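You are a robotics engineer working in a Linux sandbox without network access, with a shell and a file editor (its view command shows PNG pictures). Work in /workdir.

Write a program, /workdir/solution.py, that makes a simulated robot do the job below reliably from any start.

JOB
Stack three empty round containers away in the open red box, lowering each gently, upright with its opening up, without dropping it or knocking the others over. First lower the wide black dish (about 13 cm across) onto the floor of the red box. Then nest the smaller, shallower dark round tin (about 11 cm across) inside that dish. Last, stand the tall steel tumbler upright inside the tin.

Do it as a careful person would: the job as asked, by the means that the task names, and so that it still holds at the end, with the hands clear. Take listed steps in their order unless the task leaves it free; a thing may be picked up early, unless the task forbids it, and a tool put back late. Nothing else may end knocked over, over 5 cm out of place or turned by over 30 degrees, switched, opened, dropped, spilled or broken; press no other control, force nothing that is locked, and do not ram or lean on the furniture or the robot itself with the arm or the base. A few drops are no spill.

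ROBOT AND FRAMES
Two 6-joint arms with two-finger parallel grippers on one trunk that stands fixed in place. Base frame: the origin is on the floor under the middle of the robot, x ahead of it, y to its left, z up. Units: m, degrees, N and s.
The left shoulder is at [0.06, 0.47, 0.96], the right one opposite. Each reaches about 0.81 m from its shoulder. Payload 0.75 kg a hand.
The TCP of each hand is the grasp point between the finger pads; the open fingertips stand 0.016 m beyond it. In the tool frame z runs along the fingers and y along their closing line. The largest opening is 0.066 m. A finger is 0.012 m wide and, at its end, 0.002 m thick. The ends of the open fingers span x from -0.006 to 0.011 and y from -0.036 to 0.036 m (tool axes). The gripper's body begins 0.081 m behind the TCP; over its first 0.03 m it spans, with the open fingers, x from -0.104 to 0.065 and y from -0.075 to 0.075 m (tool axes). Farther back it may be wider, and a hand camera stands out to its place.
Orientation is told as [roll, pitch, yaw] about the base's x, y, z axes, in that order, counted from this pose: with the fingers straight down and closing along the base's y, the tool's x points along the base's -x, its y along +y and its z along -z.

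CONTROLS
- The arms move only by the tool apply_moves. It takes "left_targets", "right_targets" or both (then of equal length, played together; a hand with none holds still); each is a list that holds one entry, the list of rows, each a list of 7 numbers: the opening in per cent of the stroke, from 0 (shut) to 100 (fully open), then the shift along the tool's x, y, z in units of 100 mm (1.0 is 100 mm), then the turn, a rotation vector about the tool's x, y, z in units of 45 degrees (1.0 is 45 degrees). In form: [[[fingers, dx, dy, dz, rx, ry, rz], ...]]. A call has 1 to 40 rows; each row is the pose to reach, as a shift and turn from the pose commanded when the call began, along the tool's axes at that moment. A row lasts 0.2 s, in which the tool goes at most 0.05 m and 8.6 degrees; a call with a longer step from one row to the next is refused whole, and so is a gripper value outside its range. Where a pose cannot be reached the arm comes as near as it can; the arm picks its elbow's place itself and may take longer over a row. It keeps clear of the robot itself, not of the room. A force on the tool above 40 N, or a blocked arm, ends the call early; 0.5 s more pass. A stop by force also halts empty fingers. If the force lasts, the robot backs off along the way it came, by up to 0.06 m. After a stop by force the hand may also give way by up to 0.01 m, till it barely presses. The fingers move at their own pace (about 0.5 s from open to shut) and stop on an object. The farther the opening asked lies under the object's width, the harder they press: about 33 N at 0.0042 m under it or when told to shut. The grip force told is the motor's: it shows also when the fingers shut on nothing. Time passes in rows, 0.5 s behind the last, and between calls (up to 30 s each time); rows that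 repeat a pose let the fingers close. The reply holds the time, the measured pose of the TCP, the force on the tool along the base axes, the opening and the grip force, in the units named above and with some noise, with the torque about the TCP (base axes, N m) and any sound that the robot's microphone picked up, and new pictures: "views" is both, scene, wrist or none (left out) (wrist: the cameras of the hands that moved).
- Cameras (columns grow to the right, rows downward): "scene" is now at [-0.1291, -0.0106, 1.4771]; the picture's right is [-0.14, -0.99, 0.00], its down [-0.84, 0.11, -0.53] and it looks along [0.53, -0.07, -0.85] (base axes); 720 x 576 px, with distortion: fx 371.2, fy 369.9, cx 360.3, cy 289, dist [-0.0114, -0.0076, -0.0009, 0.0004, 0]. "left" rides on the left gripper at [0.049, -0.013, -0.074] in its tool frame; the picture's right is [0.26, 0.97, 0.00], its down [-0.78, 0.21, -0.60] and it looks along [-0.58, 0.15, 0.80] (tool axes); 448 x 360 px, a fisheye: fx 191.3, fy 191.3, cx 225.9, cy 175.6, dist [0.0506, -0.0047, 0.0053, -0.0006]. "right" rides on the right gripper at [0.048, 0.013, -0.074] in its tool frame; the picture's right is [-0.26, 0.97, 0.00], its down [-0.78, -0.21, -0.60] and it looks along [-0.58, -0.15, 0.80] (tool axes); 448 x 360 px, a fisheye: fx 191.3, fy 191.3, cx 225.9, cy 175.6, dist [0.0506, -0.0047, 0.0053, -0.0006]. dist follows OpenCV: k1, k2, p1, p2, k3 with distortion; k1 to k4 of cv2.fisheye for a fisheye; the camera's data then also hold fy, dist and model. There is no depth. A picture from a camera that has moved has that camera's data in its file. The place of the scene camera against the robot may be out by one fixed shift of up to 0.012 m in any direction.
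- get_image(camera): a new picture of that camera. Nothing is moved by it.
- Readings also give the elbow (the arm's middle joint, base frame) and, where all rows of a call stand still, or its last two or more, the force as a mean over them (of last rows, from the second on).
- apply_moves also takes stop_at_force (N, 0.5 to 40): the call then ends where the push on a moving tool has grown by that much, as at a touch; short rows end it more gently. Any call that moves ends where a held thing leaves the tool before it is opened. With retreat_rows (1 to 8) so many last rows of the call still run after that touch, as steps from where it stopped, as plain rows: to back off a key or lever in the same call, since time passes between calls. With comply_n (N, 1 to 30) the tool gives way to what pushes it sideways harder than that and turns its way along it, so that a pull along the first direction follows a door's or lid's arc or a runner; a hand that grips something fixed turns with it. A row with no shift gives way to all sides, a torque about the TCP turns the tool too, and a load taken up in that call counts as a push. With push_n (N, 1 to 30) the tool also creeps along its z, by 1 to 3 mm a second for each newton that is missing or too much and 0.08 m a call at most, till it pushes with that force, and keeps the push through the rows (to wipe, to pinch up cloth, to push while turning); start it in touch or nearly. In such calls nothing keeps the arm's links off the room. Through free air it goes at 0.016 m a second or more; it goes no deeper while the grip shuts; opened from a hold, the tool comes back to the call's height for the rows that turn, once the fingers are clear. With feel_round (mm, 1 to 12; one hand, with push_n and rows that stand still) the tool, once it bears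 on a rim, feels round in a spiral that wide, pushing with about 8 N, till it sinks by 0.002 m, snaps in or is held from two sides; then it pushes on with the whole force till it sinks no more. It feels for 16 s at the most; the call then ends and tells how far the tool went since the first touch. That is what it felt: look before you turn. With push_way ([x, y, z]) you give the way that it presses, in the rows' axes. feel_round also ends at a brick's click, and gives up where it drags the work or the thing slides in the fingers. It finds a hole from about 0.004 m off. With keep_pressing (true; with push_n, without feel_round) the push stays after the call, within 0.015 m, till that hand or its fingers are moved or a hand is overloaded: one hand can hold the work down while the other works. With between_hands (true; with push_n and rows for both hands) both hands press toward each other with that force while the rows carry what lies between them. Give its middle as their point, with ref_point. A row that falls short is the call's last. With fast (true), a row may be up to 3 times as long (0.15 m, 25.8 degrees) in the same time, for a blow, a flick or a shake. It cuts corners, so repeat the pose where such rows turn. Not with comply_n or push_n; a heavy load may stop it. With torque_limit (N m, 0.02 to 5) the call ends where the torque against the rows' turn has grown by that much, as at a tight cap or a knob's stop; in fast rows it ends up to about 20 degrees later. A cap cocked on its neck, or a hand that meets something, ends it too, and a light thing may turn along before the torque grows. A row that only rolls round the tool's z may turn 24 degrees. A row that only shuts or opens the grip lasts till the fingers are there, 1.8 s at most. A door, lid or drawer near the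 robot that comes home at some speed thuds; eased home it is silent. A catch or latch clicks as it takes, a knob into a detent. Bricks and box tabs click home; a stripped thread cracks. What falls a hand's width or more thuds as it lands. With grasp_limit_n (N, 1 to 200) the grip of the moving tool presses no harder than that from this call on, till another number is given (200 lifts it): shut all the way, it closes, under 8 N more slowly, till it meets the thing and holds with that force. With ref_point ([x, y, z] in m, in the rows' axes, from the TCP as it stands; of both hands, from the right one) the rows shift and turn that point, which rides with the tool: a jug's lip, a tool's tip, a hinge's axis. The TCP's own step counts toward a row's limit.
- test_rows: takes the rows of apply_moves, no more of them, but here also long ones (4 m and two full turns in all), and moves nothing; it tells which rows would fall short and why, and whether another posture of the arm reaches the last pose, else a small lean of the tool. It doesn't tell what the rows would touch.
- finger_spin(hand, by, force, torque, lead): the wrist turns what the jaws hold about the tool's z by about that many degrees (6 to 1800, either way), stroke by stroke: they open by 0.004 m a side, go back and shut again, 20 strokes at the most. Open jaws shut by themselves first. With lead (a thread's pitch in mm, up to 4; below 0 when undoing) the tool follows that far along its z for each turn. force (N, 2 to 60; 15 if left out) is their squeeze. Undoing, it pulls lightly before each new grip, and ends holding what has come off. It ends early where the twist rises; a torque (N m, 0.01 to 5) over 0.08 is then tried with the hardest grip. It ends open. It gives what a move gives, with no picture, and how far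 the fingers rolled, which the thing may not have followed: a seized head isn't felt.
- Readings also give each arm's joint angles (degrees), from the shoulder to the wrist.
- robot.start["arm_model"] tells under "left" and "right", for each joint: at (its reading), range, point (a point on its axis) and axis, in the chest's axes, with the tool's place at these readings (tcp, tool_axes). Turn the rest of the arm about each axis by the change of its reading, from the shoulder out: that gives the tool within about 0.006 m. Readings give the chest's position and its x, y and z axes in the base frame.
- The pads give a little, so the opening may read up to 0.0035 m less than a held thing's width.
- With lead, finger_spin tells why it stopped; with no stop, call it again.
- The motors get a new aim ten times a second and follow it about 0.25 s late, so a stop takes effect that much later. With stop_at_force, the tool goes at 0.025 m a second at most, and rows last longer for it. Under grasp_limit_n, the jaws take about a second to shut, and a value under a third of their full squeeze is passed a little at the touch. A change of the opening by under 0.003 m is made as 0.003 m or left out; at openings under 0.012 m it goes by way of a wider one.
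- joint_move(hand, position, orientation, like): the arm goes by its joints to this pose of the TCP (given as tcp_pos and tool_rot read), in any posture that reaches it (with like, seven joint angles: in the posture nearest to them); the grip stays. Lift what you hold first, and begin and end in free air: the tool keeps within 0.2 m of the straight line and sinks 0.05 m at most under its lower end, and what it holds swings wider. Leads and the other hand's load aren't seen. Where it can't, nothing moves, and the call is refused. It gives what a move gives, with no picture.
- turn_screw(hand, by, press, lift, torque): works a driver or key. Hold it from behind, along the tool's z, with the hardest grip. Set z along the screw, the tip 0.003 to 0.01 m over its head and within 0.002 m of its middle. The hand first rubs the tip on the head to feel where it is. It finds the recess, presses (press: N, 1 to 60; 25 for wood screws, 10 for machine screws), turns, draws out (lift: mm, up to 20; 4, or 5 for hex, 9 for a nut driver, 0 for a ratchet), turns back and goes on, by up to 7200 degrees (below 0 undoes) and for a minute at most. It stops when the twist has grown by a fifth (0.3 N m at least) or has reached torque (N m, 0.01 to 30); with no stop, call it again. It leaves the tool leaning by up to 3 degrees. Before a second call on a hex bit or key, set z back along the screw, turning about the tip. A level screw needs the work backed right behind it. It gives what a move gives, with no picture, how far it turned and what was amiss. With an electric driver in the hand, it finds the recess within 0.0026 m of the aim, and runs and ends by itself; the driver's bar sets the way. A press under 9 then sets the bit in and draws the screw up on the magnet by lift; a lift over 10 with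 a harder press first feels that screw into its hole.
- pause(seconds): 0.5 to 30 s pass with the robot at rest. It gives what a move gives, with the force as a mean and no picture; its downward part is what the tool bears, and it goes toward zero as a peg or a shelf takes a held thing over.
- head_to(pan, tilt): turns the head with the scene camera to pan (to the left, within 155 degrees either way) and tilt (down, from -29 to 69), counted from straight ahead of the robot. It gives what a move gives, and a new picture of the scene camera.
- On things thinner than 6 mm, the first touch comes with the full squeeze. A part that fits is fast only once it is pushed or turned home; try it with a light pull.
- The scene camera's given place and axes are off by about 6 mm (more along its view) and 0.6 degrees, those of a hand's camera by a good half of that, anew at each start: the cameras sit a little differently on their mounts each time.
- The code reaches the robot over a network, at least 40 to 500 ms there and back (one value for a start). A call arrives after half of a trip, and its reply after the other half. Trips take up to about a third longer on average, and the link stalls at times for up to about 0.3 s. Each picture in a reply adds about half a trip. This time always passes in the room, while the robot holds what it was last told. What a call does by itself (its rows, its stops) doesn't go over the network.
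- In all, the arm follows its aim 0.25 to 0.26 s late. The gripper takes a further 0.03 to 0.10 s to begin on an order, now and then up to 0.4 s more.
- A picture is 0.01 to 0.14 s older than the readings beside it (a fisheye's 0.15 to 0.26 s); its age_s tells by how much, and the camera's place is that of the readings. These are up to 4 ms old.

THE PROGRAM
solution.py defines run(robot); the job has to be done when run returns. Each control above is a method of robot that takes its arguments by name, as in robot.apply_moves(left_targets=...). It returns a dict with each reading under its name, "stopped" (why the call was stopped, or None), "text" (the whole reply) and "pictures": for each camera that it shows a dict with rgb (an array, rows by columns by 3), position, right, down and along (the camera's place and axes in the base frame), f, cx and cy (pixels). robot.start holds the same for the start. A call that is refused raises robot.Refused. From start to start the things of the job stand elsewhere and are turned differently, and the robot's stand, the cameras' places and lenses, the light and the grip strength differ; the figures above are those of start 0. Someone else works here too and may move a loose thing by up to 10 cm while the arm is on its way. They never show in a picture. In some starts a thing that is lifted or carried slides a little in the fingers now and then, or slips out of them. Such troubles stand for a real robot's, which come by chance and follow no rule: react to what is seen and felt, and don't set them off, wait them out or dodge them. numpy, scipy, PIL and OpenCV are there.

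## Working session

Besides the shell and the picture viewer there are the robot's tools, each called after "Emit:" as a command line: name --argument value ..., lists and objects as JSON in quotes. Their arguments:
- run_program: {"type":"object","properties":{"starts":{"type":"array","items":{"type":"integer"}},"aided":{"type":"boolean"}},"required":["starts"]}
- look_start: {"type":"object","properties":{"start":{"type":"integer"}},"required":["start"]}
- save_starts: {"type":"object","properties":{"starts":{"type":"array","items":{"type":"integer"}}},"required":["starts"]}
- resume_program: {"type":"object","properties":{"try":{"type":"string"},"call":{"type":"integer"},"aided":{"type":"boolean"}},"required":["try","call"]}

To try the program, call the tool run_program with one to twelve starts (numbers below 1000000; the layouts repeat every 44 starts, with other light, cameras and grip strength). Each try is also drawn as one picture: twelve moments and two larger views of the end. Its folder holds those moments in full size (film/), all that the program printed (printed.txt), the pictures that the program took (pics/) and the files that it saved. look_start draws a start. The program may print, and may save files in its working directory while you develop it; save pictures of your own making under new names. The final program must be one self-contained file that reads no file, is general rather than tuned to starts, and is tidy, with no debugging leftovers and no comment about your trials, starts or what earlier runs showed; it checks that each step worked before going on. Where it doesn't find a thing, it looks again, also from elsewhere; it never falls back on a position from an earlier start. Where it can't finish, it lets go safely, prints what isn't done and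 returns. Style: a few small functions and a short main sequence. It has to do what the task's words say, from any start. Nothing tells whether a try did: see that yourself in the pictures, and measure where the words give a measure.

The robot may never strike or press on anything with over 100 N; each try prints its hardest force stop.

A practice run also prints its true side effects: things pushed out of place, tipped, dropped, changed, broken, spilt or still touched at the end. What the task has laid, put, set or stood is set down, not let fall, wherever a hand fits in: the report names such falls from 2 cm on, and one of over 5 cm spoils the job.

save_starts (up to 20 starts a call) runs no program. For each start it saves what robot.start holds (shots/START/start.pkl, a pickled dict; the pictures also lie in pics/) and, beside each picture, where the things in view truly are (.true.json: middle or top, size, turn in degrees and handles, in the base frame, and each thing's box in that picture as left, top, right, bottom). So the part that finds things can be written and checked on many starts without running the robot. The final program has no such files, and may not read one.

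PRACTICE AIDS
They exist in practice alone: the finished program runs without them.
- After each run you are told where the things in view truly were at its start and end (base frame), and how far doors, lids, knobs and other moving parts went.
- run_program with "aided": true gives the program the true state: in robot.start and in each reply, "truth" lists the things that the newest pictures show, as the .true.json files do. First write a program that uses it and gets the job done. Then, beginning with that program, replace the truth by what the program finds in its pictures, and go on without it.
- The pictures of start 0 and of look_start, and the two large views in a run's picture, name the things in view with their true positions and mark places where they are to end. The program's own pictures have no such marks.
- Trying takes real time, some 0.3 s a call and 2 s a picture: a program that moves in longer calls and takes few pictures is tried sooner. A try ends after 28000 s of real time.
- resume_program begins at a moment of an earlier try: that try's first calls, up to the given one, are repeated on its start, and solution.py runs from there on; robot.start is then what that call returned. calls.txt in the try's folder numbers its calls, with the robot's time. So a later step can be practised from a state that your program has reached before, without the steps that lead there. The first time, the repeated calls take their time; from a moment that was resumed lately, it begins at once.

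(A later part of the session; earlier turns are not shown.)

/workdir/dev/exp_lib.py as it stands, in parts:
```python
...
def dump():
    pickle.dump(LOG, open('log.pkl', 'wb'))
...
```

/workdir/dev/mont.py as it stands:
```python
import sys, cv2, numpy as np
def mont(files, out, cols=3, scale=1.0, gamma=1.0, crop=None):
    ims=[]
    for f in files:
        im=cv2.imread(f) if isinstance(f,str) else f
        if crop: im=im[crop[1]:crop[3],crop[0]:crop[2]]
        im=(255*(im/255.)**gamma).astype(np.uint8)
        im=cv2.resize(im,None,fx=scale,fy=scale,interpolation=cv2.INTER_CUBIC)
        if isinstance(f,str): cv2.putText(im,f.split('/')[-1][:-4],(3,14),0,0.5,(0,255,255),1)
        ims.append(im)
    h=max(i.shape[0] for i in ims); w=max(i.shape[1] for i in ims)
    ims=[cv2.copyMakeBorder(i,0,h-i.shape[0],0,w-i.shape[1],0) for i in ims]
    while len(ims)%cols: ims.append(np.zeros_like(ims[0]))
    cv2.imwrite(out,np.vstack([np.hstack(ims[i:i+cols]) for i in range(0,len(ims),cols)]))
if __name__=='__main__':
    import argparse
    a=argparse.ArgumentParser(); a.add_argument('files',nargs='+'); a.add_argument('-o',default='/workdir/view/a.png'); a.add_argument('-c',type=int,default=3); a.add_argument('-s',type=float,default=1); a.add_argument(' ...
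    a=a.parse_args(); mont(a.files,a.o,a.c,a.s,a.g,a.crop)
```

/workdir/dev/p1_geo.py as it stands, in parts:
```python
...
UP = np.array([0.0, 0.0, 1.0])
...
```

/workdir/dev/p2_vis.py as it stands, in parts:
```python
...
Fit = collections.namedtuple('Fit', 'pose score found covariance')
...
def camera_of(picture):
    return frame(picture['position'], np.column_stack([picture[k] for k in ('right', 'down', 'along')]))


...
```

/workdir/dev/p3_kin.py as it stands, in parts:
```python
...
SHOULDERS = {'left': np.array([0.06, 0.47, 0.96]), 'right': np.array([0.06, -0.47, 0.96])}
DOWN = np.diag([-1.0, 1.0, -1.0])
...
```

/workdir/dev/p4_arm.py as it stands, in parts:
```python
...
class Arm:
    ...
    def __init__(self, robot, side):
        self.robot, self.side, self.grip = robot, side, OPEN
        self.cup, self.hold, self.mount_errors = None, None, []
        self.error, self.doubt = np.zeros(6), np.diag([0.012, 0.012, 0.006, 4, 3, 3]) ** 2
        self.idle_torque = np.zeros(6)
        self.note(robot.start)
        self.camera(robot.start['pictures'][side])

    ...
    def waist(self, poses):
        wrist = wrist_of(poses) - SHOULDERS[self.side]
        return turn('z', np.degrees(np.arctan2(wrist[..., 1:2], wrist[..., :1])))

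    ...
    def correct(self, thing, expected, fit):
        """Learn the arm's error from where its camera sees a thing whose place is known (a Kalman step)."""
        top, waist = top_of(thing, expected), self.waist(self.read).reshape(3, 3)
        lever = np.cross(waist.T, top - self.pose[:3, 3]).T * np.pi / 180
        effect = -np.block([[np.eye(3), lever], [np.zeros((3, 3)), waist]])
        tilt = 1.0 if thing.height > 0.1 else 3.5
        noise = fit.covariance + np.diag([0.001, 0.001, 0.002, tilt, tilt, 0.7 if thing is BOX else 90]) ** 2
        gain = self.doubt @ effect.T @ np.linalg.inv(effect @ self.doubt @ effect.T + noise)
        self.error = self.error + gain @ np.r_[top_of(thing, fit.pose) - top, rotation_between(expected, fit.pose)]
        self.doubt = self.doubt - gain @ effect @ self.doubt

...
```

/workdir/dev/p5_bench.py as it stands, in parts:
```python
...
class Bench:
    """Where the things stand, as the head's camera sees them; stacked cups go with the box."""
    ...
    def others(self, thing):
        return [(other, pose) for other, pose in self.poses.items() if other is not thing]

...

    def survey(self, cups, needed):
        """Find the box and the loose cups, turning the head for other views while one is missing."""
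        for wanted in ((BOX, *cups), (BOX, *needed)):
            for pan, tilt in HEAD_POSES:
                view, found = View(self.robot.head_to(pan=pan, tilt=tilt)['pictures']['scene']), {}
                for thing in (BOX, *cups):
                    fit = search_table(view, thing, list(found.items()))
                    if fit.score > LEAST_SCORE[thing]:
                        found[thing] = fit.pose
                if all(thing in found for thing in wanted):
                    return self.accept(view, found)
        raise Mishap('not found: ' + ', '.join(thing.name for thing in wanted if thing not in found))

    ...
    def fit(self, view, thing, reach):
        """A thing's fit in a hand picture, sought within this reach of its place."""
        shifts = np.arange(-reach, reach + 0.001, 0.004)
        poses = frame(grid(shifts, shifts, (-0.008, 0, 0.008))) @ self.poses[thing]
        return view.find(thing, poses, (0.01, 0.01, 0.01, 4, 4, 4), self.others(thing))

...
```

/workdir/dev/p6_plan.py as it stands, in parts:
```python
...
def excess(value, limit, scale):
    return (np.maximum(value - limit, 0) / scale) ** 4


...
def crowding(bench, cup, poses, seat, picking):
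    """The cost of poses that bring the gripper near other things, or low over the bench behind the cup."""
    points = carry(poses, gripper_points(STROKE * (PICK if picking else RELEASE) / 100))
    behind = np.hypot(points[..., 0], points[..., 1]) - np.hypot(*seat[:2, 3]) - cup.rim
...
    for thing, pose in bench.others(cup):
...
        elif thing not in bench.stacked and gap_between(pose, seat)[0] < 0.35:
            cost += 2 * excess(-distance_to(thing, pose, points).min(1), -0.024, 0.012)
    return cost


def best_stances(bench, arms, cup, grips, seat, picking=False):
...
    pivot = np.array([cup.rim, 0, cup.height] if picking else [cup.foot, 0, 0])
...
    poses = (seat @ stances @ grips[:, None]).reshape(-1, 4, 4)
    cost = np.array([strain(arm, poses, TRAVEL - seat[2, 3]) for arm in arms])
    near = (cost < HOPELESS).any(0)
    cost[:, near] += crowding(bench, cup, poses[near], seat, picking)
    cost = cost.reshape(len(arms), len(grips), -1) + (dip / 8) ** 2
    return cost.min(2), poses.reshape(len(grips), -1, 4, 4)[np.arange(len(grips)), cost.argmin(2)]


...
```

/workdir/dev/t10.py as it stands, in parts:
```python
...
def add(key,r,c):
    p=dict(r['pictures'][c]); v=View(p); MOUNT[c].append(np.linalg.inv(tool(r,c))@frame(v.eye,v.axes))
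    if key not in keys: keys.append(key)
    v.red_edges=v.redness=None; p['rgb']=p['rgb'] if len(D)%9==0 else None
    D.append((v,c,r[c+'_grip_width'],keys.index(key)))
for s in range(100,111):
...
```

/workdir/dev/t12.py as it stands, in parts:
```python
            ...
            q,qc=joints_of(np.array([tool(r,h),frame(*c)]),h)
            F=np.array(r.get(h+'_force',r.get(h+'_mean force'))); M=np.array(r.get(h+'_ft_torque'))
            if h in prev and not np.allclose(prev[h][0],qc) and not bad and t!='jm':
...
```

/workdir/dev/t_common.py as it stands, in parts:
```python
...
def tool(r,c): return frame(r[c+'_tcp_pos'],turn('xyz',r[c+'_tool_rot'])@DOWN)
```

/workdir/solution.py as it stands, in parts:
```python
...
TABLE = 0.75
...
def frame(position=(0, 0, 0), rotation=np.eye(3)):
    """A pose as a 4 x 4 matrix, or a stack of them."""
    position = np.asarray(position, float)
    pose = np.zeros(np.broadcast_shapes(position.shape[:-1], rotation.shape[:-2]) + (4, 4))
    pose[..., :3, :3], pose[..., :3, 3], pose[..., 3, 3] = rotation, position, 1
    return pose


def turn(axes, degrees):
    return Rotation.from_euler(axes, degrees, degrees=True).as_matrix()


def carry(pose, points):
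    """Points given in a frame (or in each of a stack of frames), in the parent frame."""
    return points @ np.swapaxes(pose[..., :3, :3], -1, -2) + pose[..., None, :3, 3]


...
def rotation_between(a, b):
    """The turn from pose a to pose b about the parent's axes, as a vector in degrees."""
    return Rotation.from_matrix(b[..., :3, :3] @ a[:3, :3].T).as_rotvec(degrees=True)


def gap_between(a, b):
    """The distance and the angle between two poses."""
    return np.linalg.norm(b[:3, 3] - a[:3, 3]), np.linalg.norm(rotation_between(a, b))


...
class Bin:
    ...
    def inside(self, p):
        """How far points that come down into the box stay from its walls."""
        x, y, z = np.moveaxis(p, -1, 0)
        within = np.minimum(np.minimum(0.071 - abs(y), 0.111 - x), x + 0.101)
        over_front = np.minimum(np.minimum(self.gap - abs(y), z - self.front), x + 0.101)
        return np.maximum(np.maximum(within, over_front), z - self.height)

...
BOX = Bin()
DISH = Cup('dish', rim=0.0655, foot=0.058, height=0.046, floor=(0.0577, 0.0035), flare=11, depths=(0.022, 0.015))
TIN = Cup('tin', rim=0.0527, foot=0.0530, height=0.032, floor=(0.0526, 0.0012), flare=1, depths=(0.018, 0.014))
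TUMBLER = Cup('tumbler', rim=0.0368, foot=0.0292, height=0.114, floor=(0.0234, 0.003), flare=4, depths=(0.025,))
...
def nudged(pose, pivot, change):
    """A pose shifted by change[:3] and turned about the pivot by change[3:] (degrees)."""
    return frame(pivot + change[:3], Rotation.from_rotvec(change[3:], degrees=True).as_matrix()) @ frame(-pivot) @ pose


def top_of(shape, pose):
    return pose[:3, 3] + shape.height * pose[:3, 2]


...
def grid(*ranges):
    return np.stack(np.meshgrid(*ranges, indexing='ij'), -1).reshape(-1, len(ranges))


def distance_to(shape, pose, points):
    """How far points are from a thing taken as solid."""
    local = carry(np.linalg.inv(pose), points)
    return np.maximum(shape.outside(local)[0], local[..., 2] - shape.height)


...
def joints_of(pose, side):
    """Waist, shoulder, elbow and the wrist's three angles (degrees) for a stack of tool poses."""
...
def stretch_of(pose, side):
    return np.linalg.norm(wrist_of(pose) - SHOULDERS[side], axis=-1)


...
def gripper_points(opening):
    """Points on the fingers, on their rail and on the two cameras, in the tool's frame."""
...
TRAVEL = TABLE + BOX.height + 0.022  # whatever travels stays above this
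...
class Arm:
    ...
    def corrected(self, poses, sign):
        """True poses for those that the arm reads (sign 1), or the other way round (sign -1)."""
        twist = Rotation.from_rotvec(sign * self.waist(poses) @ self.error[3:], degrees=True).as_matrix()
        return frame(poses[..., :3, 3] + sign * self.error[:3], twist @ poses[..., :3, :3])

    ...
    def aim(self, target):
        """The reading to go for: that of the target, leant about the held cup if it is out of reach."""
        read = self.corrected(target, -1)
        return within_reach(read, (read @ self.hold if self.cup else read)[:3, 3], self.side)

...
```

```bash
    if (cost + awkward + onward).min() > toll + onward.min():
        onward = np.minimum(onward, handovers(bench, arms, cup, onward, toll)[2])
    total = cost + awkward + onward
    which, grip = np.unravel_index(total.argmin(), total.shape)
    if cost[which, grip] > HOPELESS / 2:
        raise Mishap(f'neither hand can take the {cup.name} where it stands')
    return arms[which], grips[grip], poses[which, grip]


def plan_place(bench, arms, arm, toll):
    """The seat to which the hand takes its cup next, and the pose there: at the end, or on the way."""
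    seats = seats_for(bench, arms, arm.cup)
    direct = direct_costs(bench, arms, arm.cup, seats)
    best = best_seat(bench, arm, seats)
    if best[0] > toll + direct.min():
        spots, onward, _ = handovers(bench, arms, arm.cup, direct, toll)
        best = best_seat(bench, arm, [*seats, *zip(spots, onward)])
    return best[1:]


def best_seat(bench, arm, seats):
    options = []
    for seat, onward in seats:
        cost, pose = best_stances(bench, [arm], arm.cup, grip_of(arm)[None], seat)
        options.append((cost[0, 0] + onward, seat, pose[0, 0]))
    return min(options, key=lambda option: option[0])
EOF
sed -i "s/turn('ZXYZ'\[:3\], /turn('ZXY', /" p6_plan.py
python - <<'EOF'
s=open('/workdir/dev/p2_vis.py').read()
s=s.replace('''    def cover(self, points):
        """Leave out the part of the picture that a convex body with these corners takes."""
        cv2.fillConvexPoly(self.clear, cv2.convexHull(self.project(points).astype(np.int32)), 0)
''','''    def cover(self, points, margin):
        """Leave out the part of the picture that a convex body with these corners takes, and some pixels more."""
        outline = cv2.convexHull(self.project(points).astype(np.int32))
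        cv2.fillConvexPoly(self.clear, outline, 0)
        cv2.polylines(self.clear, [outline], True, 0, 2 * margin)
''').replace("FLAT = (0.005, 0.005, 0.0001, 0.01, 0.01, 4)","FLAT = (0.005, 0.005, 0.0001, 0.01, 0.01, 4)\nHALF_TURN = frame(rotation=turn('z', 180))")
open('/workdir/dev/p2_vis.py','w').write(s)
EOF
cat > p7_main.py <<'EOF'


# ---------------------------------------------------------------- the steps

def take_bearings(bench, arms):
    """Let each hand look at a tall thing near it, the hand that is nearer to the box at the box."""
    def distance(arm, thing):
        return np.linalg.norm(bench.poses[thing][:3, 3] - SHOULDERS[arm.side])

    nearer = min(arms, key=lambda arm: distance(arm, BOX))
    for arm in arms:
        tall = [thing for thing in (BOX, TUMBLER) if thing in bench.poses]
        thing = BOX if arm is nearer else min(tall, key=lambda thing: distance(arm, thing))
        way = (bench.poses[thing][:3, 3] - SHOULDERS[arm.side]) * (1, 1, 0)
        place = bench.poses[thing][:3, 3] + 0.21 * UP - way * max(0, 1 - 0.62 / np.linalg.norm(way))
        yaw = np.degrees(np.arctan2(*(bench.poses[thing][1::-1, 0] if thing is BOX else way[1::-1])))
        arm.look()
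        arm.go(frame(place, turn('z', yaw % 180 - 90) @ DOWN), tolerance=0.01)
        bench.check_unmoved(arm)
        if arm is nearer:
            bench.settle_front(arm)
        bench.sight(arm, thing, 0.032)
        arm.park()


def pick(bench, arm, cup, grip, pose):
    """Pinch the cup's wall and lift it to the height of travel."""
    arm.go(raised(arm.above(pose), 0.02), tolerance=0.005)
    arm.set_grip(PICK)
    bench.check_unmoved(arm)
    bench.sight(arm, cup, 0.024)
    arm.go(raised(pose, 0.045), pace=0.015)
    bench.sight(arm, cup, 0.012)
    arm.go(raised(pose, 0.033))
    if arm.lower(pose, 0, fine=0) > 0.006:
        raise Mishap(f'the fingers met something over the {cup.name}')
    arm.set_grip(SHUT)
    if not 0.0007 < arm.width < 0.012:
        raise Mishap(f'the fingers did not get the wall of the {cup.name}')
    arm.cup, arm.hold = cup, np.linalg.inv(grip)
    del bench.poses[cup]
    arm.go(raised(arm.pose, 0.025), tolerance=0.006, pace=0.005)
    arm.look()
    arm.rise()
    arm.look()


def set_down(bench, arm, seat, pose):
    """Lower the held cup onto a seat until it is borne, and let go."""
    cup, in_box = arm.cup, seat[2, 3] > TABLE + 0.001
    goal = pose @ arm.hold
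    arm.go(arm.above(pose), tolerance=0.004)
    bench.check_unmoved(arm)
    for height in (0.115, 0.06, -0.004):
        if in_box:
            bench.sight(arm, BOX, 0.008)
        else:
            arm.look()
        pose = goal @ np.linalg.inv(arm.hold)
        arm.go(raised(pose, arm.pose[2, 3] - pose[2, 3]))
        left = arm.lower(pose, height)
        if left > max(height + 0.006, 0.012):
            raise Mishap(f'the {cup.name} met something {left:.3f} m over its place')
    bench.poses[cup], arm.cup = seat, None
    arm.set_grip(RELEASE)
    arm.rise()
    if in_box:
        check_stacked(bench, arm, cup)


def check_stacked(bench, arm, cup):
    """Look from above whether the cup stands level at its place in the box, and note where."""
    arm.set_grip(OPEN)
    seat = bench.poses[cup]
    fit = bench.fit(bench.sight(arm, BOX, 0.016), cup, 0.016)
    offset = top_of(cup, fit.pose) - top_of(cup, seat)
    bench.poses[cup] = frame(offset * (1, 1, 0)) @ seat
    bench.stacked.append(cup)


def clear_away(arms):
    """Take both hands up and aside; fingers that hold nothing open first."""
    for arm in arms:
        if not arm.cup and arm.grip == SHUT:
            arm.set_grip(RELEASE)
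        arm.park()
        if not arm.cup and arm.grip != OPEN:
            arm.set_grip(OPEN)


def stack(bench, arms, cup):
    """Bring one cup to its place, starting afresh from what is seen after each handover or mishap."""
    toll = HANDOVER
    for _ in range(10):
        try:
            clear_away(arms)
            arm = next((arm for arm in arms if arm.cup), None)
            loose = [other for other in STACK if other not in bench.stacked and not (arm and other is cup)]
            bench.survey(loose, needed=[] if arm else [cup])
            if not bench.known:
                take_bearings(bench, arms)
                bench.known = True
            if not arm:
                arm, grip, pose = plan_pick(bench, arms, cup, toll)
                pick(bench, arm, cup, grip, pose)
            set_down(bench, arm, *plan_place(bench, arms, arm, toll))
            toll *= 1.5
        except Mishap as mishap:
            print(f'Trying again: {mishap}.')
        if cup in bench.stacked:
            return True
    return False


def run(robot):
    bench, arms = Bench(robot), [Arm(robot, side) for side in SHOULDERS]
    for cup in STACK:
        if not stack(bench, arms, cup):
            break
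    clear_away(arms)
    missing = [cup.name for cup in STACK if cup not in bench.stacked]
    print('Not stacked: ' + ', '.join(missing) + '.' if missing else 'The dish, the tin and the tumbler are stacked in the box.')
EOF
sed -i 's/self.robot, self.poses, self.stacked, self.edge = robot, {}, \[\], None/self.robot, self.poses, self.stacked, self.edge, self.known = robot, {}, [], None, False/' p5_bench.py
cat > t_common.py <<'EOF'
import pickle, time, sys, glob
for _f in sorted(glob.glob('/workdir/dev/p[1-7]_*.py')): exec(compile(open(_f).read(),_f,'exec'))
from mont import mont
np.set_printoptions(linewidth=200,suppress=True,precision=1)
def load(run): return pickle.load(open(glob.glob(f'/workdir/runs/{run}/log.pkl')[-1],'rb'))
NAMES={'black parts dish':DISH,'round tin':TIN,'steel tumbler':TUMBLER,'scrap box':BOX}
def truth(r):
    return {NAMES[t['name']]:frame([*t['centre'][:2],t['foot_top_z'][0]],turn('z',t['yaw']-90 if t['name']=='scrap box' else 0)) for t in r['truth'] if t['name'] in NAMES}
def draw(view,things,scale=2,others=()):
    im=(255*(view.picture['rgb'][...,::-1]/255.)**.7)
    im[...,0]+=40*(view.clear<.5)
    im=cv2.resize(np.clip(im,0,255).astype(np.uint8),None,fx=scale,fy=scale,interpolation=cv2.INTER_CUBIC)
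    for sh,T in things:
        e=view.seen_edges(sh,T,others)
        if len(e):
            for u in view.trace(T,e)[0]: cv2.circle(im,tuple(int(round(v*16)) for v in (u+.5)*scale-.5),16,(0,255,0),-1,cv2.LINE_AA,4)
    return im
def diff(A,B,h=0):
    return np.r_[1000*(A[:3,3]+h*A[:3,2]-B[:3,3]-h*B[:3,2]),Rotation.from_matrix(A[:3,:3]@B[:3,:3].T).as_rotvec(degrees=True)]
def tool(r,c): return frame(r[c+'_tcp_pos'],turn('xyz',r[c+'_tool_rot'])@DOWN)
EOF
cat > t17.py <<'EOF'
from t_common import *
from plan0 import layout
class FA(Arm):
    def __init__(s,side): s.side=side; s.error=np.zeros(6); s.cup=None
np.set_printoptions(precision=3)
for s in (map(int,sys.argv[1:]) if len(sys.argv)>1 else range(44)):
    o,yaw=layout(s); t0=time.time(); b=Bench(None); arms=[FA('left'),FA('right')]
    b.poses={BOX:frame((*o['box'],TABLE),turn('z',yaw)),DISH:frame((*o['dish'],TABLE)),TIN:frame((*o['tin'],TABLE)),TUMBLER:frame((*o['tum'],TABLE))}
    b.edge=.30 if min(o[k][0]-r for k,r in(('dish',.06),('tin',.053),('tum',.03)))<.35 or o['box'][0]<.42 else .35
    row=f'{s}'
    for cup in STACK:
        row+=f' | {cup.name[:3]}'; toll=HANDOVER
        for k in range(5):
            arm,g,p=plan_pick(b,arms,cup,toll); arm.cup,arm.hold=cup,np.linalg.inv(g); c0=best_stances(b,[arm],cup,g[None],b.poses[cup],True)[0][0,0]; del b.poses[cup]
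            seat,p=plan_place(b,arms,arm,toll); c1=best_stances(b,[arm],cup,g[None],seat)[0][0,0]; arm.cup=None; b.poses[cup]=seat; toll*=1.5
            row+=f' {arm.side[0]} t{np.degrees(np.arcsin(g[1,2])):.0f} {c0:.1f}>{c1:.1f}'
            if seat[2,3]>TABLE+.001:
                b.stacked.append(cup); P=carry(np.linalg.inv(b.poses[BOX])@p,gripper_points(.013)); row+=f' cl{BOX.inside(P).min()*1000:.0f} d{stretch_of(p,arm.side):.3f} dip{np.degrees(np.arccos((p@arm.hold)[2,2].clip(-1,1))):.0f}'; break
            row+=f' via{seat[:2,3]}'
    print(row,f'{time.time()-t0:.0f}s',flush=True)
EOF
OMP_NUM_THREADS=1 python t17.py $(seq 0 21) > /tmp/a.txt & OMP_NUM_THREADS=1 python t17.py $(seq 22 43) > /tmp/b.txt; wait; cat /tmp/a.txt /tmp/b.txt
```

```text
0 | dis r t-0 0.0>1.9 cl6 d0.503 dip10 | tin r t-5 0.1>0.5 cl8 d0.503 dip5 | tum l t-0 0.0>0.0 via[0.391 0.   ] r t-0 0.0>0.0 cl34 d0.512 dip0 9s
1 | dis r t10 0.0>0.0 cl9 d0.542 dip0 | tin r t-15 0.2>0.6 cl6 d0.486 dip5 | tum l t-0 0.0>0.0 via[ 0.341 -0.02 ] r t-0 0.0>0.0 cl39 d0.496 dip0 7s
2 | dis r t-10 0.0>0.0 cl9 d0.467 dip0 | tin l t-0 0.0>0.0 via[0.415 0.04 ] r t-15 0.0>0.5 cl6 d0.496 dip5 | tum l t35 0.0>1.2 cl8 d0.583 dip0 12s
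3 | dis r t-0 0.0>1.9 cl6 d0.561 dip10 | tin l t15 0.0>0.5 cl6 d0.572 dip5 | tum l t15 0.0>0.1 cl27 d0.562 dip0 1s
4 | dis r t-15 0.0>0.4 cl2 d0.569 dip0 | tin l t5 0.0>0.0 cl11 d0.509 dip0 | tum l t-0 0.0>0.0 cl22 d0.504 dip0 2s
5 | dis r t-0 0.0>1.9 cl6 d0.501 dip10 | tin l t-5 0.0>0.0 via[0.415 0.06 ] r t-15 0.0>0.5 cl6 d0.468 dip5 | tum l t-0 0.0>0.0 via[0.391 0.02 ] r t-5 0.1>0.0 cl15 d0.521 dip0 18s
6 | dis r t-0 0.0>1.9 cl6 d0.539 dip10 | tin r t-15 0.0>0.5 cl6 d0.520 dip5 | tum l t-0 0.0>0.0 via[0.341 0.04 ] r t-0 0.0>0.0 cl22 d0.538 dip0 8s
7 | dis r t-0 0.1>1.9 cl6 d0.423 dip10 | tin r t-0 0.0>0.4 cl10 d0.428 dip5 | tum l t-0 0.0>0.0 via[ 0.341 -0.02 ] r t-0 0.0>0.0 cl22 d0.449 dip0 8s
8 | dis r t-10 0.0>0.2 cl9 d0.572 dip0 | tin l t-5 0.0>0.0 cl11 d0.517 dip0 | tum l t-0 0.0>0.0 cl39 d0.529 dip0 1s
9 | dis r t-10 0.0>0.0 cl9 d0.454 dip0 | tin r t-25 0.1>0.5 cl5 d0.493 dip5 | tum l t-35 0.0>0.2 cl8 d0.567 dip0 1s
10 | dis r t-0 0.0>1.9 cl6 d0.532 dip10 | tin r t-15 0.7>0.5 cl6 d0.498 dip5 | tum l t35 0.0>0.3 cl8 d0.569 dip0 2s
11 | dis r t10 0.0>0.0 cl9 d0.358 dip0 | tin r t-5 0.0>0.0 cl11 d0.395 dip0 | tum r t-30 0.2>0.0 cl15 d0.523 dip0 1s
12 | dis r t-30 0.0>0.0 via[ 0.42 -0.32] r t-30 0.0>17.0 cl-4 d0.582 dip10 | tin l t-0 0.0>1.1 cl6 d0.581 dip5 | tum l t-0 0.0>0.0 cl13 d0.549 dip0 14s
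13 | dis r t-0 0.0>1.9 cl6 d0.554 dip10 | tin l t-0 0.0>0.4 cl10 d0.566 dip5 | tum l t5 0.0>0.0 cl23 d0.555 dip0 2s
14 | dis r t-10 0.0>0.0 cl9 d0.535 dip0 | tin r t-25 0.7>0.5 cl5 d0.501 dip5 | tum l t-0 0.0>0.0 via[0.391 0.06 ] r t-15 0.1>0.0 cl14 d0.481 dip0 7s
15 | dis r t-10 0.0>0.0 cl9 d0.461 dip0 | tin l t-0 0.0>0.0 via[0.365 0.02 ] r t-5 0.0>0.0 cl11 d0.505 dip0 | tum l t-0 0.0>0.0 via[0.341 0.   ] r t-0 0.0>0.0 cl39 d0.523 dip0 17s
16 | dis r t-10 0.0>0.1 cl9 d0.494 dip0 | tin l t-0 0.0>0.0 via[0.415 0.02 ] r t-5 0.0>0.0 cl11 d0.508 dip0 | tum l t-0 0.0>0.0 via[0.391 0.   ] r t-0 0.0>0.0 cl22 d0.502 dip0 12s
17 | dis r t-0 0.0>1.9 cl6 d0.552 dip10 | tin l t15 0.0>0.5 cl6 d0.567 dip5 | tum l t15 0.0>0.1 cl31 d0.561 dip0 2s
18 | dis r t-0 0.0>1.9 cl6 d0.526 dip10 | tin r t25 0.6>1.0 cl4 d0.517 dip5 | tum l t-10 0.0>0.0 via[0.391 0.   ] r t-0 0.0>0.0 cl39 d0.531 dip0 7s
19 | dis r t-5 0.0>2.1 cl3 d0.574 dip10 | tin l t-20 0.0>0.1 cl4 d0.571 dip0 | tum l t-25 0.0>0.1 cl28 d0.562 dip0 5s
20 | dis r t-0 0.0>2.0 cl6 d0.569 dip10 | tin l t15 0.0>0.5 cl6 d0.563 dip5 | tum l t5 0.0>0.1 cl11 d0.555 dip0 1s
21 | dis r t-0 0.0>1.9 cl6 d0.527 dip10 | tin r t-0 0.0>0.4 cl10 d0.543 dip5 | tum l t-25 0.2>0.0 via[ 0.341 -0.08 ] r t-0 0.0>0.0 cl39 d0.534 dip0 9s
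22 | dis r t-5 0.0>2.2 cl4 d0.573 dip10 | tin l t-0 0.0>0.0 via[0.415 0.1  ] r t-20 3.5>0.9 cl5 d0.572 dip10 | tum l t35 0.0>1.2 cl8 d0.583 dip0 12s
23 | dis r t-0 0.0>2.4 cl6 d0.580 dip10 | tin l t-0 0.0>1.7 cl8 d0.551 dip10 | tum l t-0 0.0>0.0 cl22 d0.525 dip0 1s
24 | dis r t-10 0.0>0.1 cl9 d0.336 dip0 | tin r t-5 0.0>0.0 cl11 d0.381 dip0 | tum l t-0 0.0>0.0 via[0.391 0.   ] r t-0 0.0>0.0 cl39 d0.401 dip0 7s
25 | dis r t5 0.0>1.4 cl11 d0.586 dip5 | tin l t-30 0.0>3.3 cl5 d0.597 dip0 | tum l t-35 0.0>0.4 cl8 d0.573 dip0 11s
26 | dis r t-10 0.0>0.0 cl9 d0.554 dip0 | tin l t-5 0.0>0.1 cl11 d0.577 dip0 | tum l t15 0.0>0.0 cl31 d0.553 dip0 1s
27 | dis r t-10 0.3>0.0 cl9 d0.389 dip0 | tin r t-25 0.0>0.5 cl5 d0.429 dip5 | tum l t-35 0.0>0.6 cl8 d0.577 dip0 2s
28 | dis r t5 0.0>3.7 cl5 d0.584 dip10 | tin l t-0 0.0>1.0 cl6 d0.581 dip5 | tum l t-15 0.0>0.0 cl15 d0.552 dip0 1s
29 | dis r t-10 0.0>0.0 cl9 d0.478 dip0 | tin l t25 0.0>0.7 cl5 d0.584 dip5 | tum l t25 0.0>0.1 cl25 d0.564 dip0 2s
30 | dis r t-10 0.0>0.0 cl9 d0.364 dip0 | tin r t-25 0.0>0.5 cl5 d0.404 dip5 | tum l t-35 0.0>1.4 cl8 d0.584 dip0 1s
31 | dis r t10 0.0>0.0 cl9 d0.403 dip0 | tin r t-5 0.0>0.0 cl11 d0.440 dip0 | tum l t-0 0.0>0.0 via[0.391 0.   ] r t-0 0.0>0.0 cl39 d0.460 dip0 7s
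32 | dis r t-0 0.0>1.9 cl6 d0.533 dip10 | tin r t-15 0.0>0.5 cl6 d0.517 dip5 | tum l t-0 0.0>0.0 via[0.391 0.   ] r t-0 0.0>0.0 cl23 d0.537 dip0 8s
33 | dis r t-0 0.0>2.0 cl12 d0.533 dip10 | tin r t-0 0.0>0.9 cl10 d0.509 dip5 | tum l t-0 0.0>0.0 via[ 0.341 -0.02 ] r t-0 0.0>0.0 cl16 d0.466 dip0 8s
34 | dis r t-0 0.0>1.9 cl6 d0.538 dip10 | tin l t25 0.0>1.2 cl4 d0.578 dip5 | tum l t30 0.0>0.1 cl20 d0.565 dip0 2s
35 | dis r t-35 0.0>0.5 cl5 d0.585 dip5 | tin l t-0 0.0>0.0 cl11 d0.468 dip0 | tum l t-0 0.0>0.0 cl22 d0.476 dip0 2s
36 | dis r t-0 0.0>1.9 cl6 d0.565 dip10 | tin l t-0 0.0>0.0 via[ 0.365 -0.04 ] r t-0 0.0>0.8 cl5 d0.569 dip0 | tum l t-0 0.0>0.0 via[ 0.341 -0.02 ] r t-15 0.0>0.1 cl14 d0.560 dip0 21s
37 | dis r t-0 0.0>0.0 via[ 0.42 -0.12] l t30 0.1>0.1 via[ 0.42 -0.12] l t30 0.1>4.0 cl-4 d0.534 dip10 | tin l t15 0.0>0.5 cl6 d0.559 dip5 | tum l t15 0.0>0.0 cl31 d0.551 dip0 15s
38 | dis r t-0 0.0>0.7 cl9 d0.578 dip5 | tin l t-0 0.0>0.0 via[0.365 0.   ] r t-0 0.0>0.0 cl11 d0.548 dip0 | tum l t-0 0.0>0.0 via[ 0.341 -0.02 ] r t-0 0.0>0.0 cl16 d0.465 dip0 17s
39 | dis r t-10 0.0>0.0 cl9 d0.561 dip0 | tin l t5 0.0>0.0 cl11 d0.551 dip0 | tum l t-0 0.0>0.0 cl13 d0.547 dip0 1s
40 | dis r t10 0.0>0.0 cl9 d0.439 dip0 | tin l t-0 0.0>0.0 via[ 0.415 -0.02 ] r t-5 0.0>0.0 cl11 d0.476 dip0 | tum l t-0 0.0>0.0 via[0.391 0.   ] r t-0 0.0>0.0 cl39 d0.494 dip0 16s
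41 | dis r t10 0.0>0.0 cl9 d0.549 dip0 | tin l t-25 0.0>0.5 cl5 d0.574 dip5 | tum l t-30 0.0>0.0 cl20 d0.560 dip0 2s
42 | dis r t10 0.0>0.1 cl9 d0.561 dip0 | tin l t-0 0.0>0.0 via[0.415 0.02 ] r t-0 0.0>0.0 cl11 d0.509 dip0 | tum l t-0 0.0>0.0 via[0.391 0.   ] r t-0 0.0>0.0 cl34 d0.514 dip0 16s
43 | dis r t-10 0.0>0.0 cl9 d0.527 dip0 | tin l t-0 0.0>0.4 cl9 d0.581 dip0 | tum l t-0 0.0>0.0 cl28 d0.512 dip0 1s
```

```bash
cd /workdir/dev
python - <<'EOF'
s=open('p6_plan.py').read()
s=s.replace("STANCES = grid(np.arange(0, 360, 15), (0, 5, 10))  # side of the cup that the hand is on, dip of its far side\n","")
s=s.replace('''    behind = np.hypot(points[..., 0], points[..., 1]) - np.hypot(*seat[:2, 3]) - cup.rim
    cost = excess(np.minimum(behind, TRAVEL + 0.06 - points[..., 2]).max(1), 0.02, 0.04)
    for thing, pose in bench.others(cup):
        if thing is BOX and distance_to(BOX, pose, seat[None, :3, 3])[0] < 0:
            cost += 2 * excess(-BOX.inside(carry(np.linalg.inv(pose), points)).min(1), -0.014, 0.012)
''','''    behind = np.hypot(points[..., 0], points[..., 1]) - np.hypot(*seat[:2, 3]) - cup.rim
    cost = excess(np.minimum(behind, TRAVEL - points[..., 2]).max(1), 0.005, 0.025) * (not bench.in_box(seat))
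    for thing, pose in bench.others(cup):
        if thing is BOX and bench.in_box(seat):
            cost += 2 * excess(-BOX.inside(carry(np.linalg.inv(pose), points)).min(1), -0.016, 0.012)
''')
s=s.replace('''    stances = np.array([frame(rotation=turn('z', side)) @ nudged(np.eye(4), pivot, np.r_[0, 0, 0, 0, -dip, 0]) for side, dip in STANCES])
''','''    side, dip = grid(np.arange(0, 360, 5 if bench.in_box(seat) else 15), (0, 5, 10)).T
    stances = frame(rotation=turn('z', side[:, None])) @ frame(pivot, turn('y', -dip[:, None])) @ frame(-pivot)
''').replace("(STANCES[:, 1] / 8) ** 2","(dip / 8) ** 2").replace('''"""For each arm and grip, the cost and the tool's pose of the best stance with the cup at a seat."""''','''"""For each arm and grip, the cost and pose of the best stance: the hand's side, and how far the cup's far side dips."""''')
open('p6_plan.py','w').write(s)
s=open('p5_bench.py').read()
s=s.replace('''    def survey(''','''    def in_box(self, pose):
        return distance_to(BOX, self.poses[BOX], pose[:3, 3][None])[0] < 0

    def survey(''')
open('p5_bench.py','w').write(s)
s=open('p7_main.py').read()
s=s.replace("seat[2, 3] > TABLE + 0.001","bench.in_box(seat)")
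open('p7_main.py','w').write(s)
EOF
cat > dbg.py <<'EOF'


# ======== practice harness
import pickle as _pk, time as _tm, traceback as _tb
_LOG, _S = [], {'truth': {}, 'n': 0, 'lines': []}
_NAMES = {'black parts dish': DISH, 'round tin': TIN, 'steel tumbler': TUMBLER, 'scrap box': BOX}
def _say(*a):
    _S['lines'].append(f"[{_S['n']}] " + ' '.join(np.array2string(x, precision=1, suppress_small=True, floatmode='fixed', max_line_width=200) if isinstance(x, np.ndarray) else f'{x:.2f}' if isinstance(x, float) else str(x) for x in a))
class _Proxy:
    def __init__(s, r): s._r = r; s.start = r.start; s.Refused = r.Refused; _LOG.append(('start', dict(r.start)))
    def __getattr__(s, name):
        def call(**kw):
            _S['n'] += 1
            rep = getattr(s._r, name)(**kw); d = dict(rep); d.pop('text', None); d['kw'] = kw; d['n'] = _S['n']; _LOG.append((name, d))
            for t in rep.get('truth') or []:
                if t['name'] in _NAMES: _S['truth'][_NAMES[t['name']]] = dict(t, n=_S['n'])
            for k in rep:
                if 'reach' in k: _say('!!', k)
            if rep.get('stopped'): _say('!! stopped', rep['stopped'])
            return rep
        return call
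def _wrap(owner, name, after=None, before=None):
    f = owner[name] if isinstance(owner, dict) else getattr(owner, name)
    def g(*a, **k):
        pre = before(*a, **k) if before else None
        out = f(*a, **k)
        if after: after(out, pre, *a, **k)
        return out
    owner.__setitem__(name, g) if isinstance(owner, dict) else setattr(owner, name, g)
def _tilt(p): return float(np.degrees(np.arccos(np.clip(p[2, 2], -1, 1))))
def _rel(arm):
    T, b = _S['truth'], _S.get('bench')
    if arm.cup in T and BOX in T and T[arm.cup]['n'] == _S['n']:
        est = arm.pose @ arm.hold; c = carry(est, np.array([[0, 0, arm.cup.height / 2]]))[0] - b.poses[BOX][:3, 3]
        true = np.array(T[arm.cup]['centre']) - [*T[BOX]['centre'][:2], TABLE]
        return 'held true-est (box axes)', 1000 * (true - c) @ b.poses[BOX][:3, :3], 'tilt true', T[arm.cup]['tilt'], 'est', _tilt(est), 'w', arm.width * 1000
    return ()
def _find(out, pre, view, shape, *a, **k):
    if isinstance(shape, Fingers) or view.picture['model'] != 'fisheye': return
    _S['fit'] = out
    _LOG.append(('fit', dict(n=_S['n'], name=shape.name, pose=out.pose, score=out.score, found=out.found, cov=out.covariance, eye=view.eye, axes=view.axes, clear=np.packbits(view.clear > .5))))
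_wrap(View, 'find', _find)
_wrap(Arm, 'correct', lambda o, pre, arm, thing, exp, fit: _say('  sight', arm.side[0], thing.name, fit.score, int(fit.found), 'seen', np.r_[1000 * (top_of(thing, fit.pose) - top_of(thing, exp)), rotation_between(exp, fit.pose)], 'err', arm.error * [1e3, 1e3, 1e3, 1, 1, 1], *_rel(arm)))
_wrap(Arm, 'look', lambda o, pre, arm: arm.cup and _say('  hold', _S['fit'].score, 'change', np.r_[1000 * (arm.hold - pre)[:3, 3], rotation_between(pre, arm.hold)], *_rel(arm)), lambda arm: arm.hold)
_wrap(Arm, 'go', lambda o, pre, arm, t, **k: _say(' go', arm.side[0], 1000 * t[:3, 3], 'calls', _S['n'] - pre, 'off', np.r_[1000 * (arm.read - arm.aim(t))[:3, 3], rotation_between(arm.aim(t), arm.read)], 'lean', float(gap_between(arm.aim(t), arm.corrected(t, -1))[1])), lambda *a, **k: _S['n'])
_wrap(Arm, 'lower', lambda o, pre, arm, t, h, **k: _say(' lower to', h * 1000., 'got', float(o * 1000), 'calls', _S['n'] - pre, 'off', 1000 * (arm.pose - t)[:2, 3], 'w', arm.width * 1000), lambda *a, **k: _S['n'])
_wrap(Arm, 'step', lambda o, pre, arm, t, *a, **k: _LOG.append(('step', dict(n=_S['n'], side=arm.side, before=pre, aim=arm.aim(t), read=arm.read, torque=arm.torque, idle=arm.idle_torque, width=arm.width))), lambda arm, *a, **k: arm.read)
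_wrap(Arm, 'set_grip', lambda o, pre, arm, g, *a: _say(' grip', g, 'w', arm.width * 1000, 'moved', 1000 * (arm.read - pre)[:3, 3]), lambda arm, *a: arm.read)
def _sv(o, pre, b, *a, **k):
    _S['bench'] = b
    _say('SURVEY', *[x for t, p in b.poses.items() for x in (t.name, 1000 * p[:2, 3], *(['off', 1000 * (p[:2, 3] - _S['truth'][t]['centre'][:2])] if t in _S['truth'] else []))], 'yaw', float(np.degrees(np.arctan2(*b.poses[BOX][1::-1, 0]))), 'edge', float(b.edge))
_wrap(Bench, 'survey', _sv)
_wrap(Bench, 'settle_front', lambda o, pre, b, arm: _say('front', float(np.degrees(np.arctan2(*b.poses[BOX][1::-1, 0]))), 'true', (_S['truth'][BOX]['yaw'] + 90) % 360 - 180 if BOX in _S['truth'] else '?'))
def _desc(b, arm, cup, pose):
    P = carry(np.linalg.inv(b.poses[BOX]) @ pose, gripper_points(.013))
    return arm.side, cup.name, 1000 * pose[:3, 3], 'tooltilt', _tilt(-pose), 'stretch', float(1000 * stretch_of(arm.corrected(pose, -1), arm.side)), 'cl', float(1000 * BOX.inside(P).min()), 'q', joints_of(pose[None], arm.side)[0].round()
_wrap(globals(), 'plan_pick', lambda o, pre, b, arms, cup, *a: _say('PICK', *_desc(b, o[0], cup, o[2]), 'cpu', _tm.process_time() - pre), lambda *a: _tm.process_time())
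_wrap(globals(), 'plan_place', lambda o, pre, b, arms, arm, *a: _say('PLACE', 'BOX' if b.in_box(o[0]) else 'table', 1000 * (np.linalg.inv(b.poses[BOX]) @ o[0])[:3, 3], *_desc(b, arm, arm.cup, o[1]), 'dip', _tilt(o[1] @ arm.hold)))
def _chk(o, pre, b, arm, cup, *a):
    T, f = _S['truth'], _S['fit']; B = np.linalg.inv(b.poses[BOX])
    _say('CHECK', cup.name, f.score, 'top in box', 1000 * (top_of(cup, B @ f.pose) - [0, 0, cup.height]), 'tilt', _tilt(f.pose), *(('true', 1000 * (np.array(T[cup]['centre']) - [*T[BOX]['centre'][:2], TABLE + cup.height / 2]) @ b.poses[BOX][:3, :3], T[cup]['tilt']) if cup in T else ()))
_wrap(globals(), 'check_stacked', _chk)
_print = print
def print(*a): _say('PRINT', *a); _print(f"[{_S['n']}]", *a)
_run = run
def run(robot):
    try: _run(_Proxy(robot))
    except Exception: _say(_tb.format_exc()); _print(_tb.format_exc()[-600:])
    finally:
        _pk.dump(_LOG, open('log.pkl', 'wb')); open('trace.txt', 'w').write('\n'.join(_S['lines']) + '\n')
EOF
cat > build.sh <<'EOF'
#!/bin/bash
cd /workdir/dev; cat p[1-7]_*.py > ../solution.py
[ "$1" = final ] || cat dbg.py >> ../solution.py
python -m py_compile ../solution.py && wc -l ../solution.py; rm -rf ../__pycache__
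EOF
chmod +x build.sh; ./build.sh
OMP_NUM_THREADS=1 python t17.py 0 2 4 6 9 10 12 18 19 21 > /tmp/a.txt & OMP_NUM_THREADS=1 python t17.py 22 23 25 27 28 33 34 35 36 37 > /tmp/b.txt; wait; cat /tmp/a.txt /tmp/b.txt
```

```text
949 ../solution.py
0 | dis r t-0 0.0>0.1 cl11 d0.574 dip0 | tin r t-5 0.1>0.0 cl11 d0.548 dip0 | tum l t-0 0.0>0.0 via[0.391 0.   ] r t-0 0.0>0.0 cl23 d0.475 dip0 8s
2 | dis r t-0 0.0>0.1 cl10 d0.467 dip0 | tin l t-0 0.0>0.0 via[0.415 0.06 ] r t-10 0.5>0.3 cl7 d0.498 dip0 | tum l t35 0.0>1.5 cl8 d0.582 dip0 14s
4 | dis r t-0 0.0>0.3 cl10 d0.578 dip0 | tin l t-0 0.0>0.1 cl11 d0.517 dip0 | tum l t-0 0.0>0.0 cl18 d0.503 dip0 4s
6 | dis r t-0 0.0>1.2 cl14 d0.584 dip5 | tin r t-5 0.4>0.2 cl12 d0.575 dip0 | tum l t-0 0.0>0.0 via[0.341 0.04 ] r t-0 0.0>0.0 cl17 d0.499 dip0 8s
9 | dis r t-0 0.0>0.1 cl10 d0.461 dip0 | tin r t-25 0.1>1.2 cl5 d0.489 dip0 | tum l t-35 0.0>0.3 cl18 d0.573 dip0 4s
10 | dis r t-0 0.0>0.2 cl11 d0.574 dip0 | tin r t-15 0.7>1.4 cl10 d0.578 dip0 | tum l t25 0.0>0.2 cl13 d0.565 dip0 5s
12 | dis r t-35 0.0>6.6 cl0 d0.575 dip10 | tin l t5 0.0>0.6 cl11 d0.576 dip5 | tum l t-0 0.0>0.0 cl15 d0.552 dip0 8s
18 | dis r t-0 0.0>0.4 cl14 d0.571 dip5 | tin r t25 0.6>0.5 cl6 d0.568 dip0 | tum l t-10 0.0>0.0 via[0.391 0.   ] r t-0 0.0>0.0 cl17 d0.514 dip0 8s
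19 | dis r t-0 0.0>2.5 cl6 d0.527 dip10 | tin l t-0 0.0>0.1 cl11 d0.574 dip0 | tum l t-15 0.0>0.1 cl30 d0.560 dip0 4s
21 | dis r t-0 0.1>0.8 cl14 d0.580 dip5 | tin r t-0 0.0>0.1 cl11 d0.556 dip0 | tum l t-25 0.2>0.0 via[ 0.341 -0.08 ] r t-0 0.0>0.0 cl17 d0.511 dip0 9s
22 | dis r t-5 0.0>2.3 cl7 d0.574 dip10 | tin l t-0 0.0>0.0 via[0.415 0.12 ] r t-30 0.2>3.1 cl3 d0.540 dip5 | tum l t35 0.0>1.4 cl8 d0.582 dip0 13s
23 | dis r t-0 0.0>2.9 cl6 d0.580 dip10 | tin l t-5 0.0>0.0 cl11 d0.565 dip0 | tum l t-0 0.0>0.0 cl18 d0.522 dip0 7s
25 | dis r t-0 0.0>0.7 cl14 d0.579 dip5 | tin l t-30 0.0>4.1 cl4 d0.592 dip0 | tum l t-35 0.0>0.7 cl8 d0.573 dip0 11s
27 | dis r t-0 0.0>0.1 cl10 d0.379 dip0 | tin r t-25 0.0>1.2 cl5 d0.426 dip0 | tum l t-35 0.0>0.9 cl8 d0.577 dip0 5s
28 | dis r t20 0.0>0.5 cl8 d0.575 dip0 | tin l t-0 0.0>3.0 cl5 d0.565 dip10 | tum l t-0 0.0>0.0 cl23 d0.540 dip0 8s
33 | dis r t-0 0.0>0.0 cl12 d0.569 dip0 | tin r t-0 0.0>0.1 cl11 d0.529 dip0 | tum l t-0 0.0>0.0 via[ 0.341 -0.02 ] r t-0 0.0>0.0 cl39 d0.535 dip0 9s
34 | dis r t-0 0.0>0.1 cl10 d0.562 dip0 | tin l t-0 0.0>0.0 via[0.365 0.14 ] r t-30 0.1>3.3 cl3 d0.580 dip5 | tum l t20 0.0>0.1 cl23 d0.563 dip0 14s
35 | dis r t-25 0.0>2.5 cl6 d0.579 dip5 | tin l t-0 0.0>0.1 cl11 d0.453 dip0 | tum l t-0 0.0>0.0 cl36 d0.536 dip0 4s
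36 | dis r t5 0.0>2.1 cl7 d0.561 dip10 | tin l t-0 0.0>0.0 via[ 0.365 -0.04 ] r t10 0.0>0.7 cl8 d0.577 dip5 | tum l t-0 0.0>0.0 via[ 0.341 -0.02 ] r t15 0.0>0.1 cl34 d0.560 dip0 17s
37 | dis r t-0 0.0>0.0 via[ 0.42 -0.12] l t20 1.3>4.7 cl1 d0.551 dip10 | tin l t10 0.0>0.6 cl8 d0.574 dip5 | tum l t10 0.0>0.2 cl28 d0.562 dip0 12s
```

Emit:
run_program --starts '[3]' --aided true

```text
start 3: the program ran to its end; ended at 0 s after 0 calls; force stops 0; side effects: none; picture: runs/010_start3/film.png
truly, at the start (base frame, m): black parts dish middle [0.46, -0.235, 0.773], turned 81.0 degrees; scrap box middle [0.43, -0.01, 0.812], turned 90.0 degrees; round tin middle [0.431, 0.148, 0.766], turned 179.0 degrees; steel tumbler middle [0.419, 0.35, 0.807], turned 146.0 degrees
truly, at the end (base frame, m): black parts dish middle [0.46, -0.235, 0.773], turned 81.0 degrees; scrap box middle [0.43, -0.01, 0.812], turned 90.0 degrees; round tin middle [0.431, 0.148, 0.766], turned 179.0 degrees; steel tumbler middle [0.419, 0.35, 0.807], turned 146.0 degrees
~~~~~~~~~^^^^^^^^^^^
  File "solution.py", line 536, in above
    lift += TRAVEL - carry(self.corrected(self.aim(raised(target, lift)), 1), points)[:, 2].min()
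                                          ~~~~~~~~^^^^^^^^^^^^^^^^^^^^^^
  File "solution.py", line 493, in aim
    return within_reach(read, (read @ self.hold if self.cup else read)[:3, 3], self.side)
  File "solution.py", line 351, in within_reach
    axis = np.cross(wrist_of(pose) - pivot, SHOULDERS[side] - pivot)
                    ~~~~~~~~~~~~~~~^~~~~~~
ValueError: operands could not be broadcast together with shapes (1,3) (1,4)
```

```bash
cd /workdir/dev
python - <<'EOF'
s=open('p4_arm.py').read()
s=s.replace("return turn('z', np.degrees(np.arctan2(wrist[..., 1:2], wrist[..., :1])))","return Rotation.from_rotvec(np.arctan2(wrist[..., 1:2], wrist[..., :1]) * UP).as_matrix()").replace(".reshape(3, 3)","")
open('p4_arm.py','w').write(s)
EOF
cat > mock.py <<'EOF'
# a crude stand-in for the robot, only to catch coding errors before a real try
from t_common import *
L=load('008_start103'); start=L[0][1]; sv=[r for t,r in L if t=='survey'][0]
class R:
    Refused=Exception
    def __init__(s):
        s.start=start; s.T={h:tool(start,h) for h in SHOULDERS}; s.w={h:.066 for h in SHOULDERS}; s.n=0
    def rep(s):
        d={'stopped':None}
        for h,T in s.T.items(): d.update({h+'_tcp_pos':T[:3,3].tolist(),h+'_tool_rot':Rotation.from_matrix(T[:3,:3]@DOWN).as_euler('xyz',degrees=True).tolist(),h+'_force':[0,0,0],h+'_ft_torque':[0,0,0],h+'_grip_width':s.w[h]})
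        return d
    def apply_moves(s,**k):
        (key,(rows,)),=k.items(); h=key[:-8]; rows=np.array(rows); s.n+=1; assert len(rows)<=40
        P=frame(rows[:,1:4]/10,Rotation.from_rotvec(rows[:,4:]*45,degrees=True).as_matrix())
        for a,b in zip([np.eye(4),*P],P):
            d,t=gap_between(a,b); assert d<.05 and t<8.6,(d,t)
        s.T[h]=s.T[h]@P[-1]; s.w[h]=max(.002,rows[-1,0]*.00066); return s.rep()
    def head_to(s,**k): return {'pictures':sv['pictures']}
    def get_image(s,camera):
        if camera=='scene': return {'pictures':sv['pictures']}
        p=dict(start['pictures'][camera]); C=s.T[camera]@np.linalg.inv(tool(start,camera))@camera_of(p)
        p.update(position=C[:3,3],right=C[:3,0],down=C[:3,1],along=C[:3,2]); return {'pictures':{camera:p}}
FRICTION=FRICTION*0
f0=Bench.fit
def fit(b,v,t,r): f=f0(b,v,t,r); return Fit(b.poses[t],.9,100,np.eye(6)*1e-6)
Bench.fit=fit
r=R(); run(r); print(r.n)
EOF
OMP_NUM_THREADS=1 python mock.py; ./build.sh
```

```text
Trying again: the right arm stays 0.023 m short.
Trying again: the right arm stays 0.021 m short.
Trying again: the right arm stays 0.021 m short.
Trying again: the right arm stays 0.021 m short.
Trying again: the right arm stays 0.021 m short.
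Trying again: the right arm stays 0.021 m short.
Trying again: the right arm stays 0.021 m short.
Trying again: the right arm stays 0.020 m short.
Trying again: the right arm stays 0.020 m short.
Trying again: the right arm stays 0.020 m short.
949 ../solution.pyTraceback (most recent call last):
  File "/workdir/dev/mock.py", line 27, in <module>
    r=R(); run(r); print(r.n)
           ~~~^^^
  File "/workdir/dev/p7_main.py", line 120, in run
    clear_away(arms)
    ~~~~~~~~~~^^^^^^
  File "/workdir/dev/p7_main.py", line 86, in clear_away
    arm.park()
    ~~~~~~~~^^
  File "/workdir/dev/p4_arm.py", line 158, in park
    self.rise()
    ~~~~~~~~~^^
  File "/workdir/dev/p4_arm.py", line 154, in rise
    self.go(self.above(self.pose), tolerance=0.006, pace=0.01)
    ~~~~~~~^^^^^^^^^^^^^^^^^^^^^^^^^^^^^^^^^^^^^^^^^^^^^^^^^^^
  File "/workdir/dev/p4_arm.py", line 130, in go
    raise Mishap(f'the {self.side} arm stays {distance:.3f} m short')
t_common.Mishap: the right arm stays 0.020 m short
```

```bash
cd /workdir/dev
sed -i 's/^FRICTION=FRICTION\*0/FRICTION[:]=0/' mock.py; OMP_NUM_THREADS=1 python mock.py
```

```text
The dish, the tin and the tumbler are stacked in the box.
273
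```

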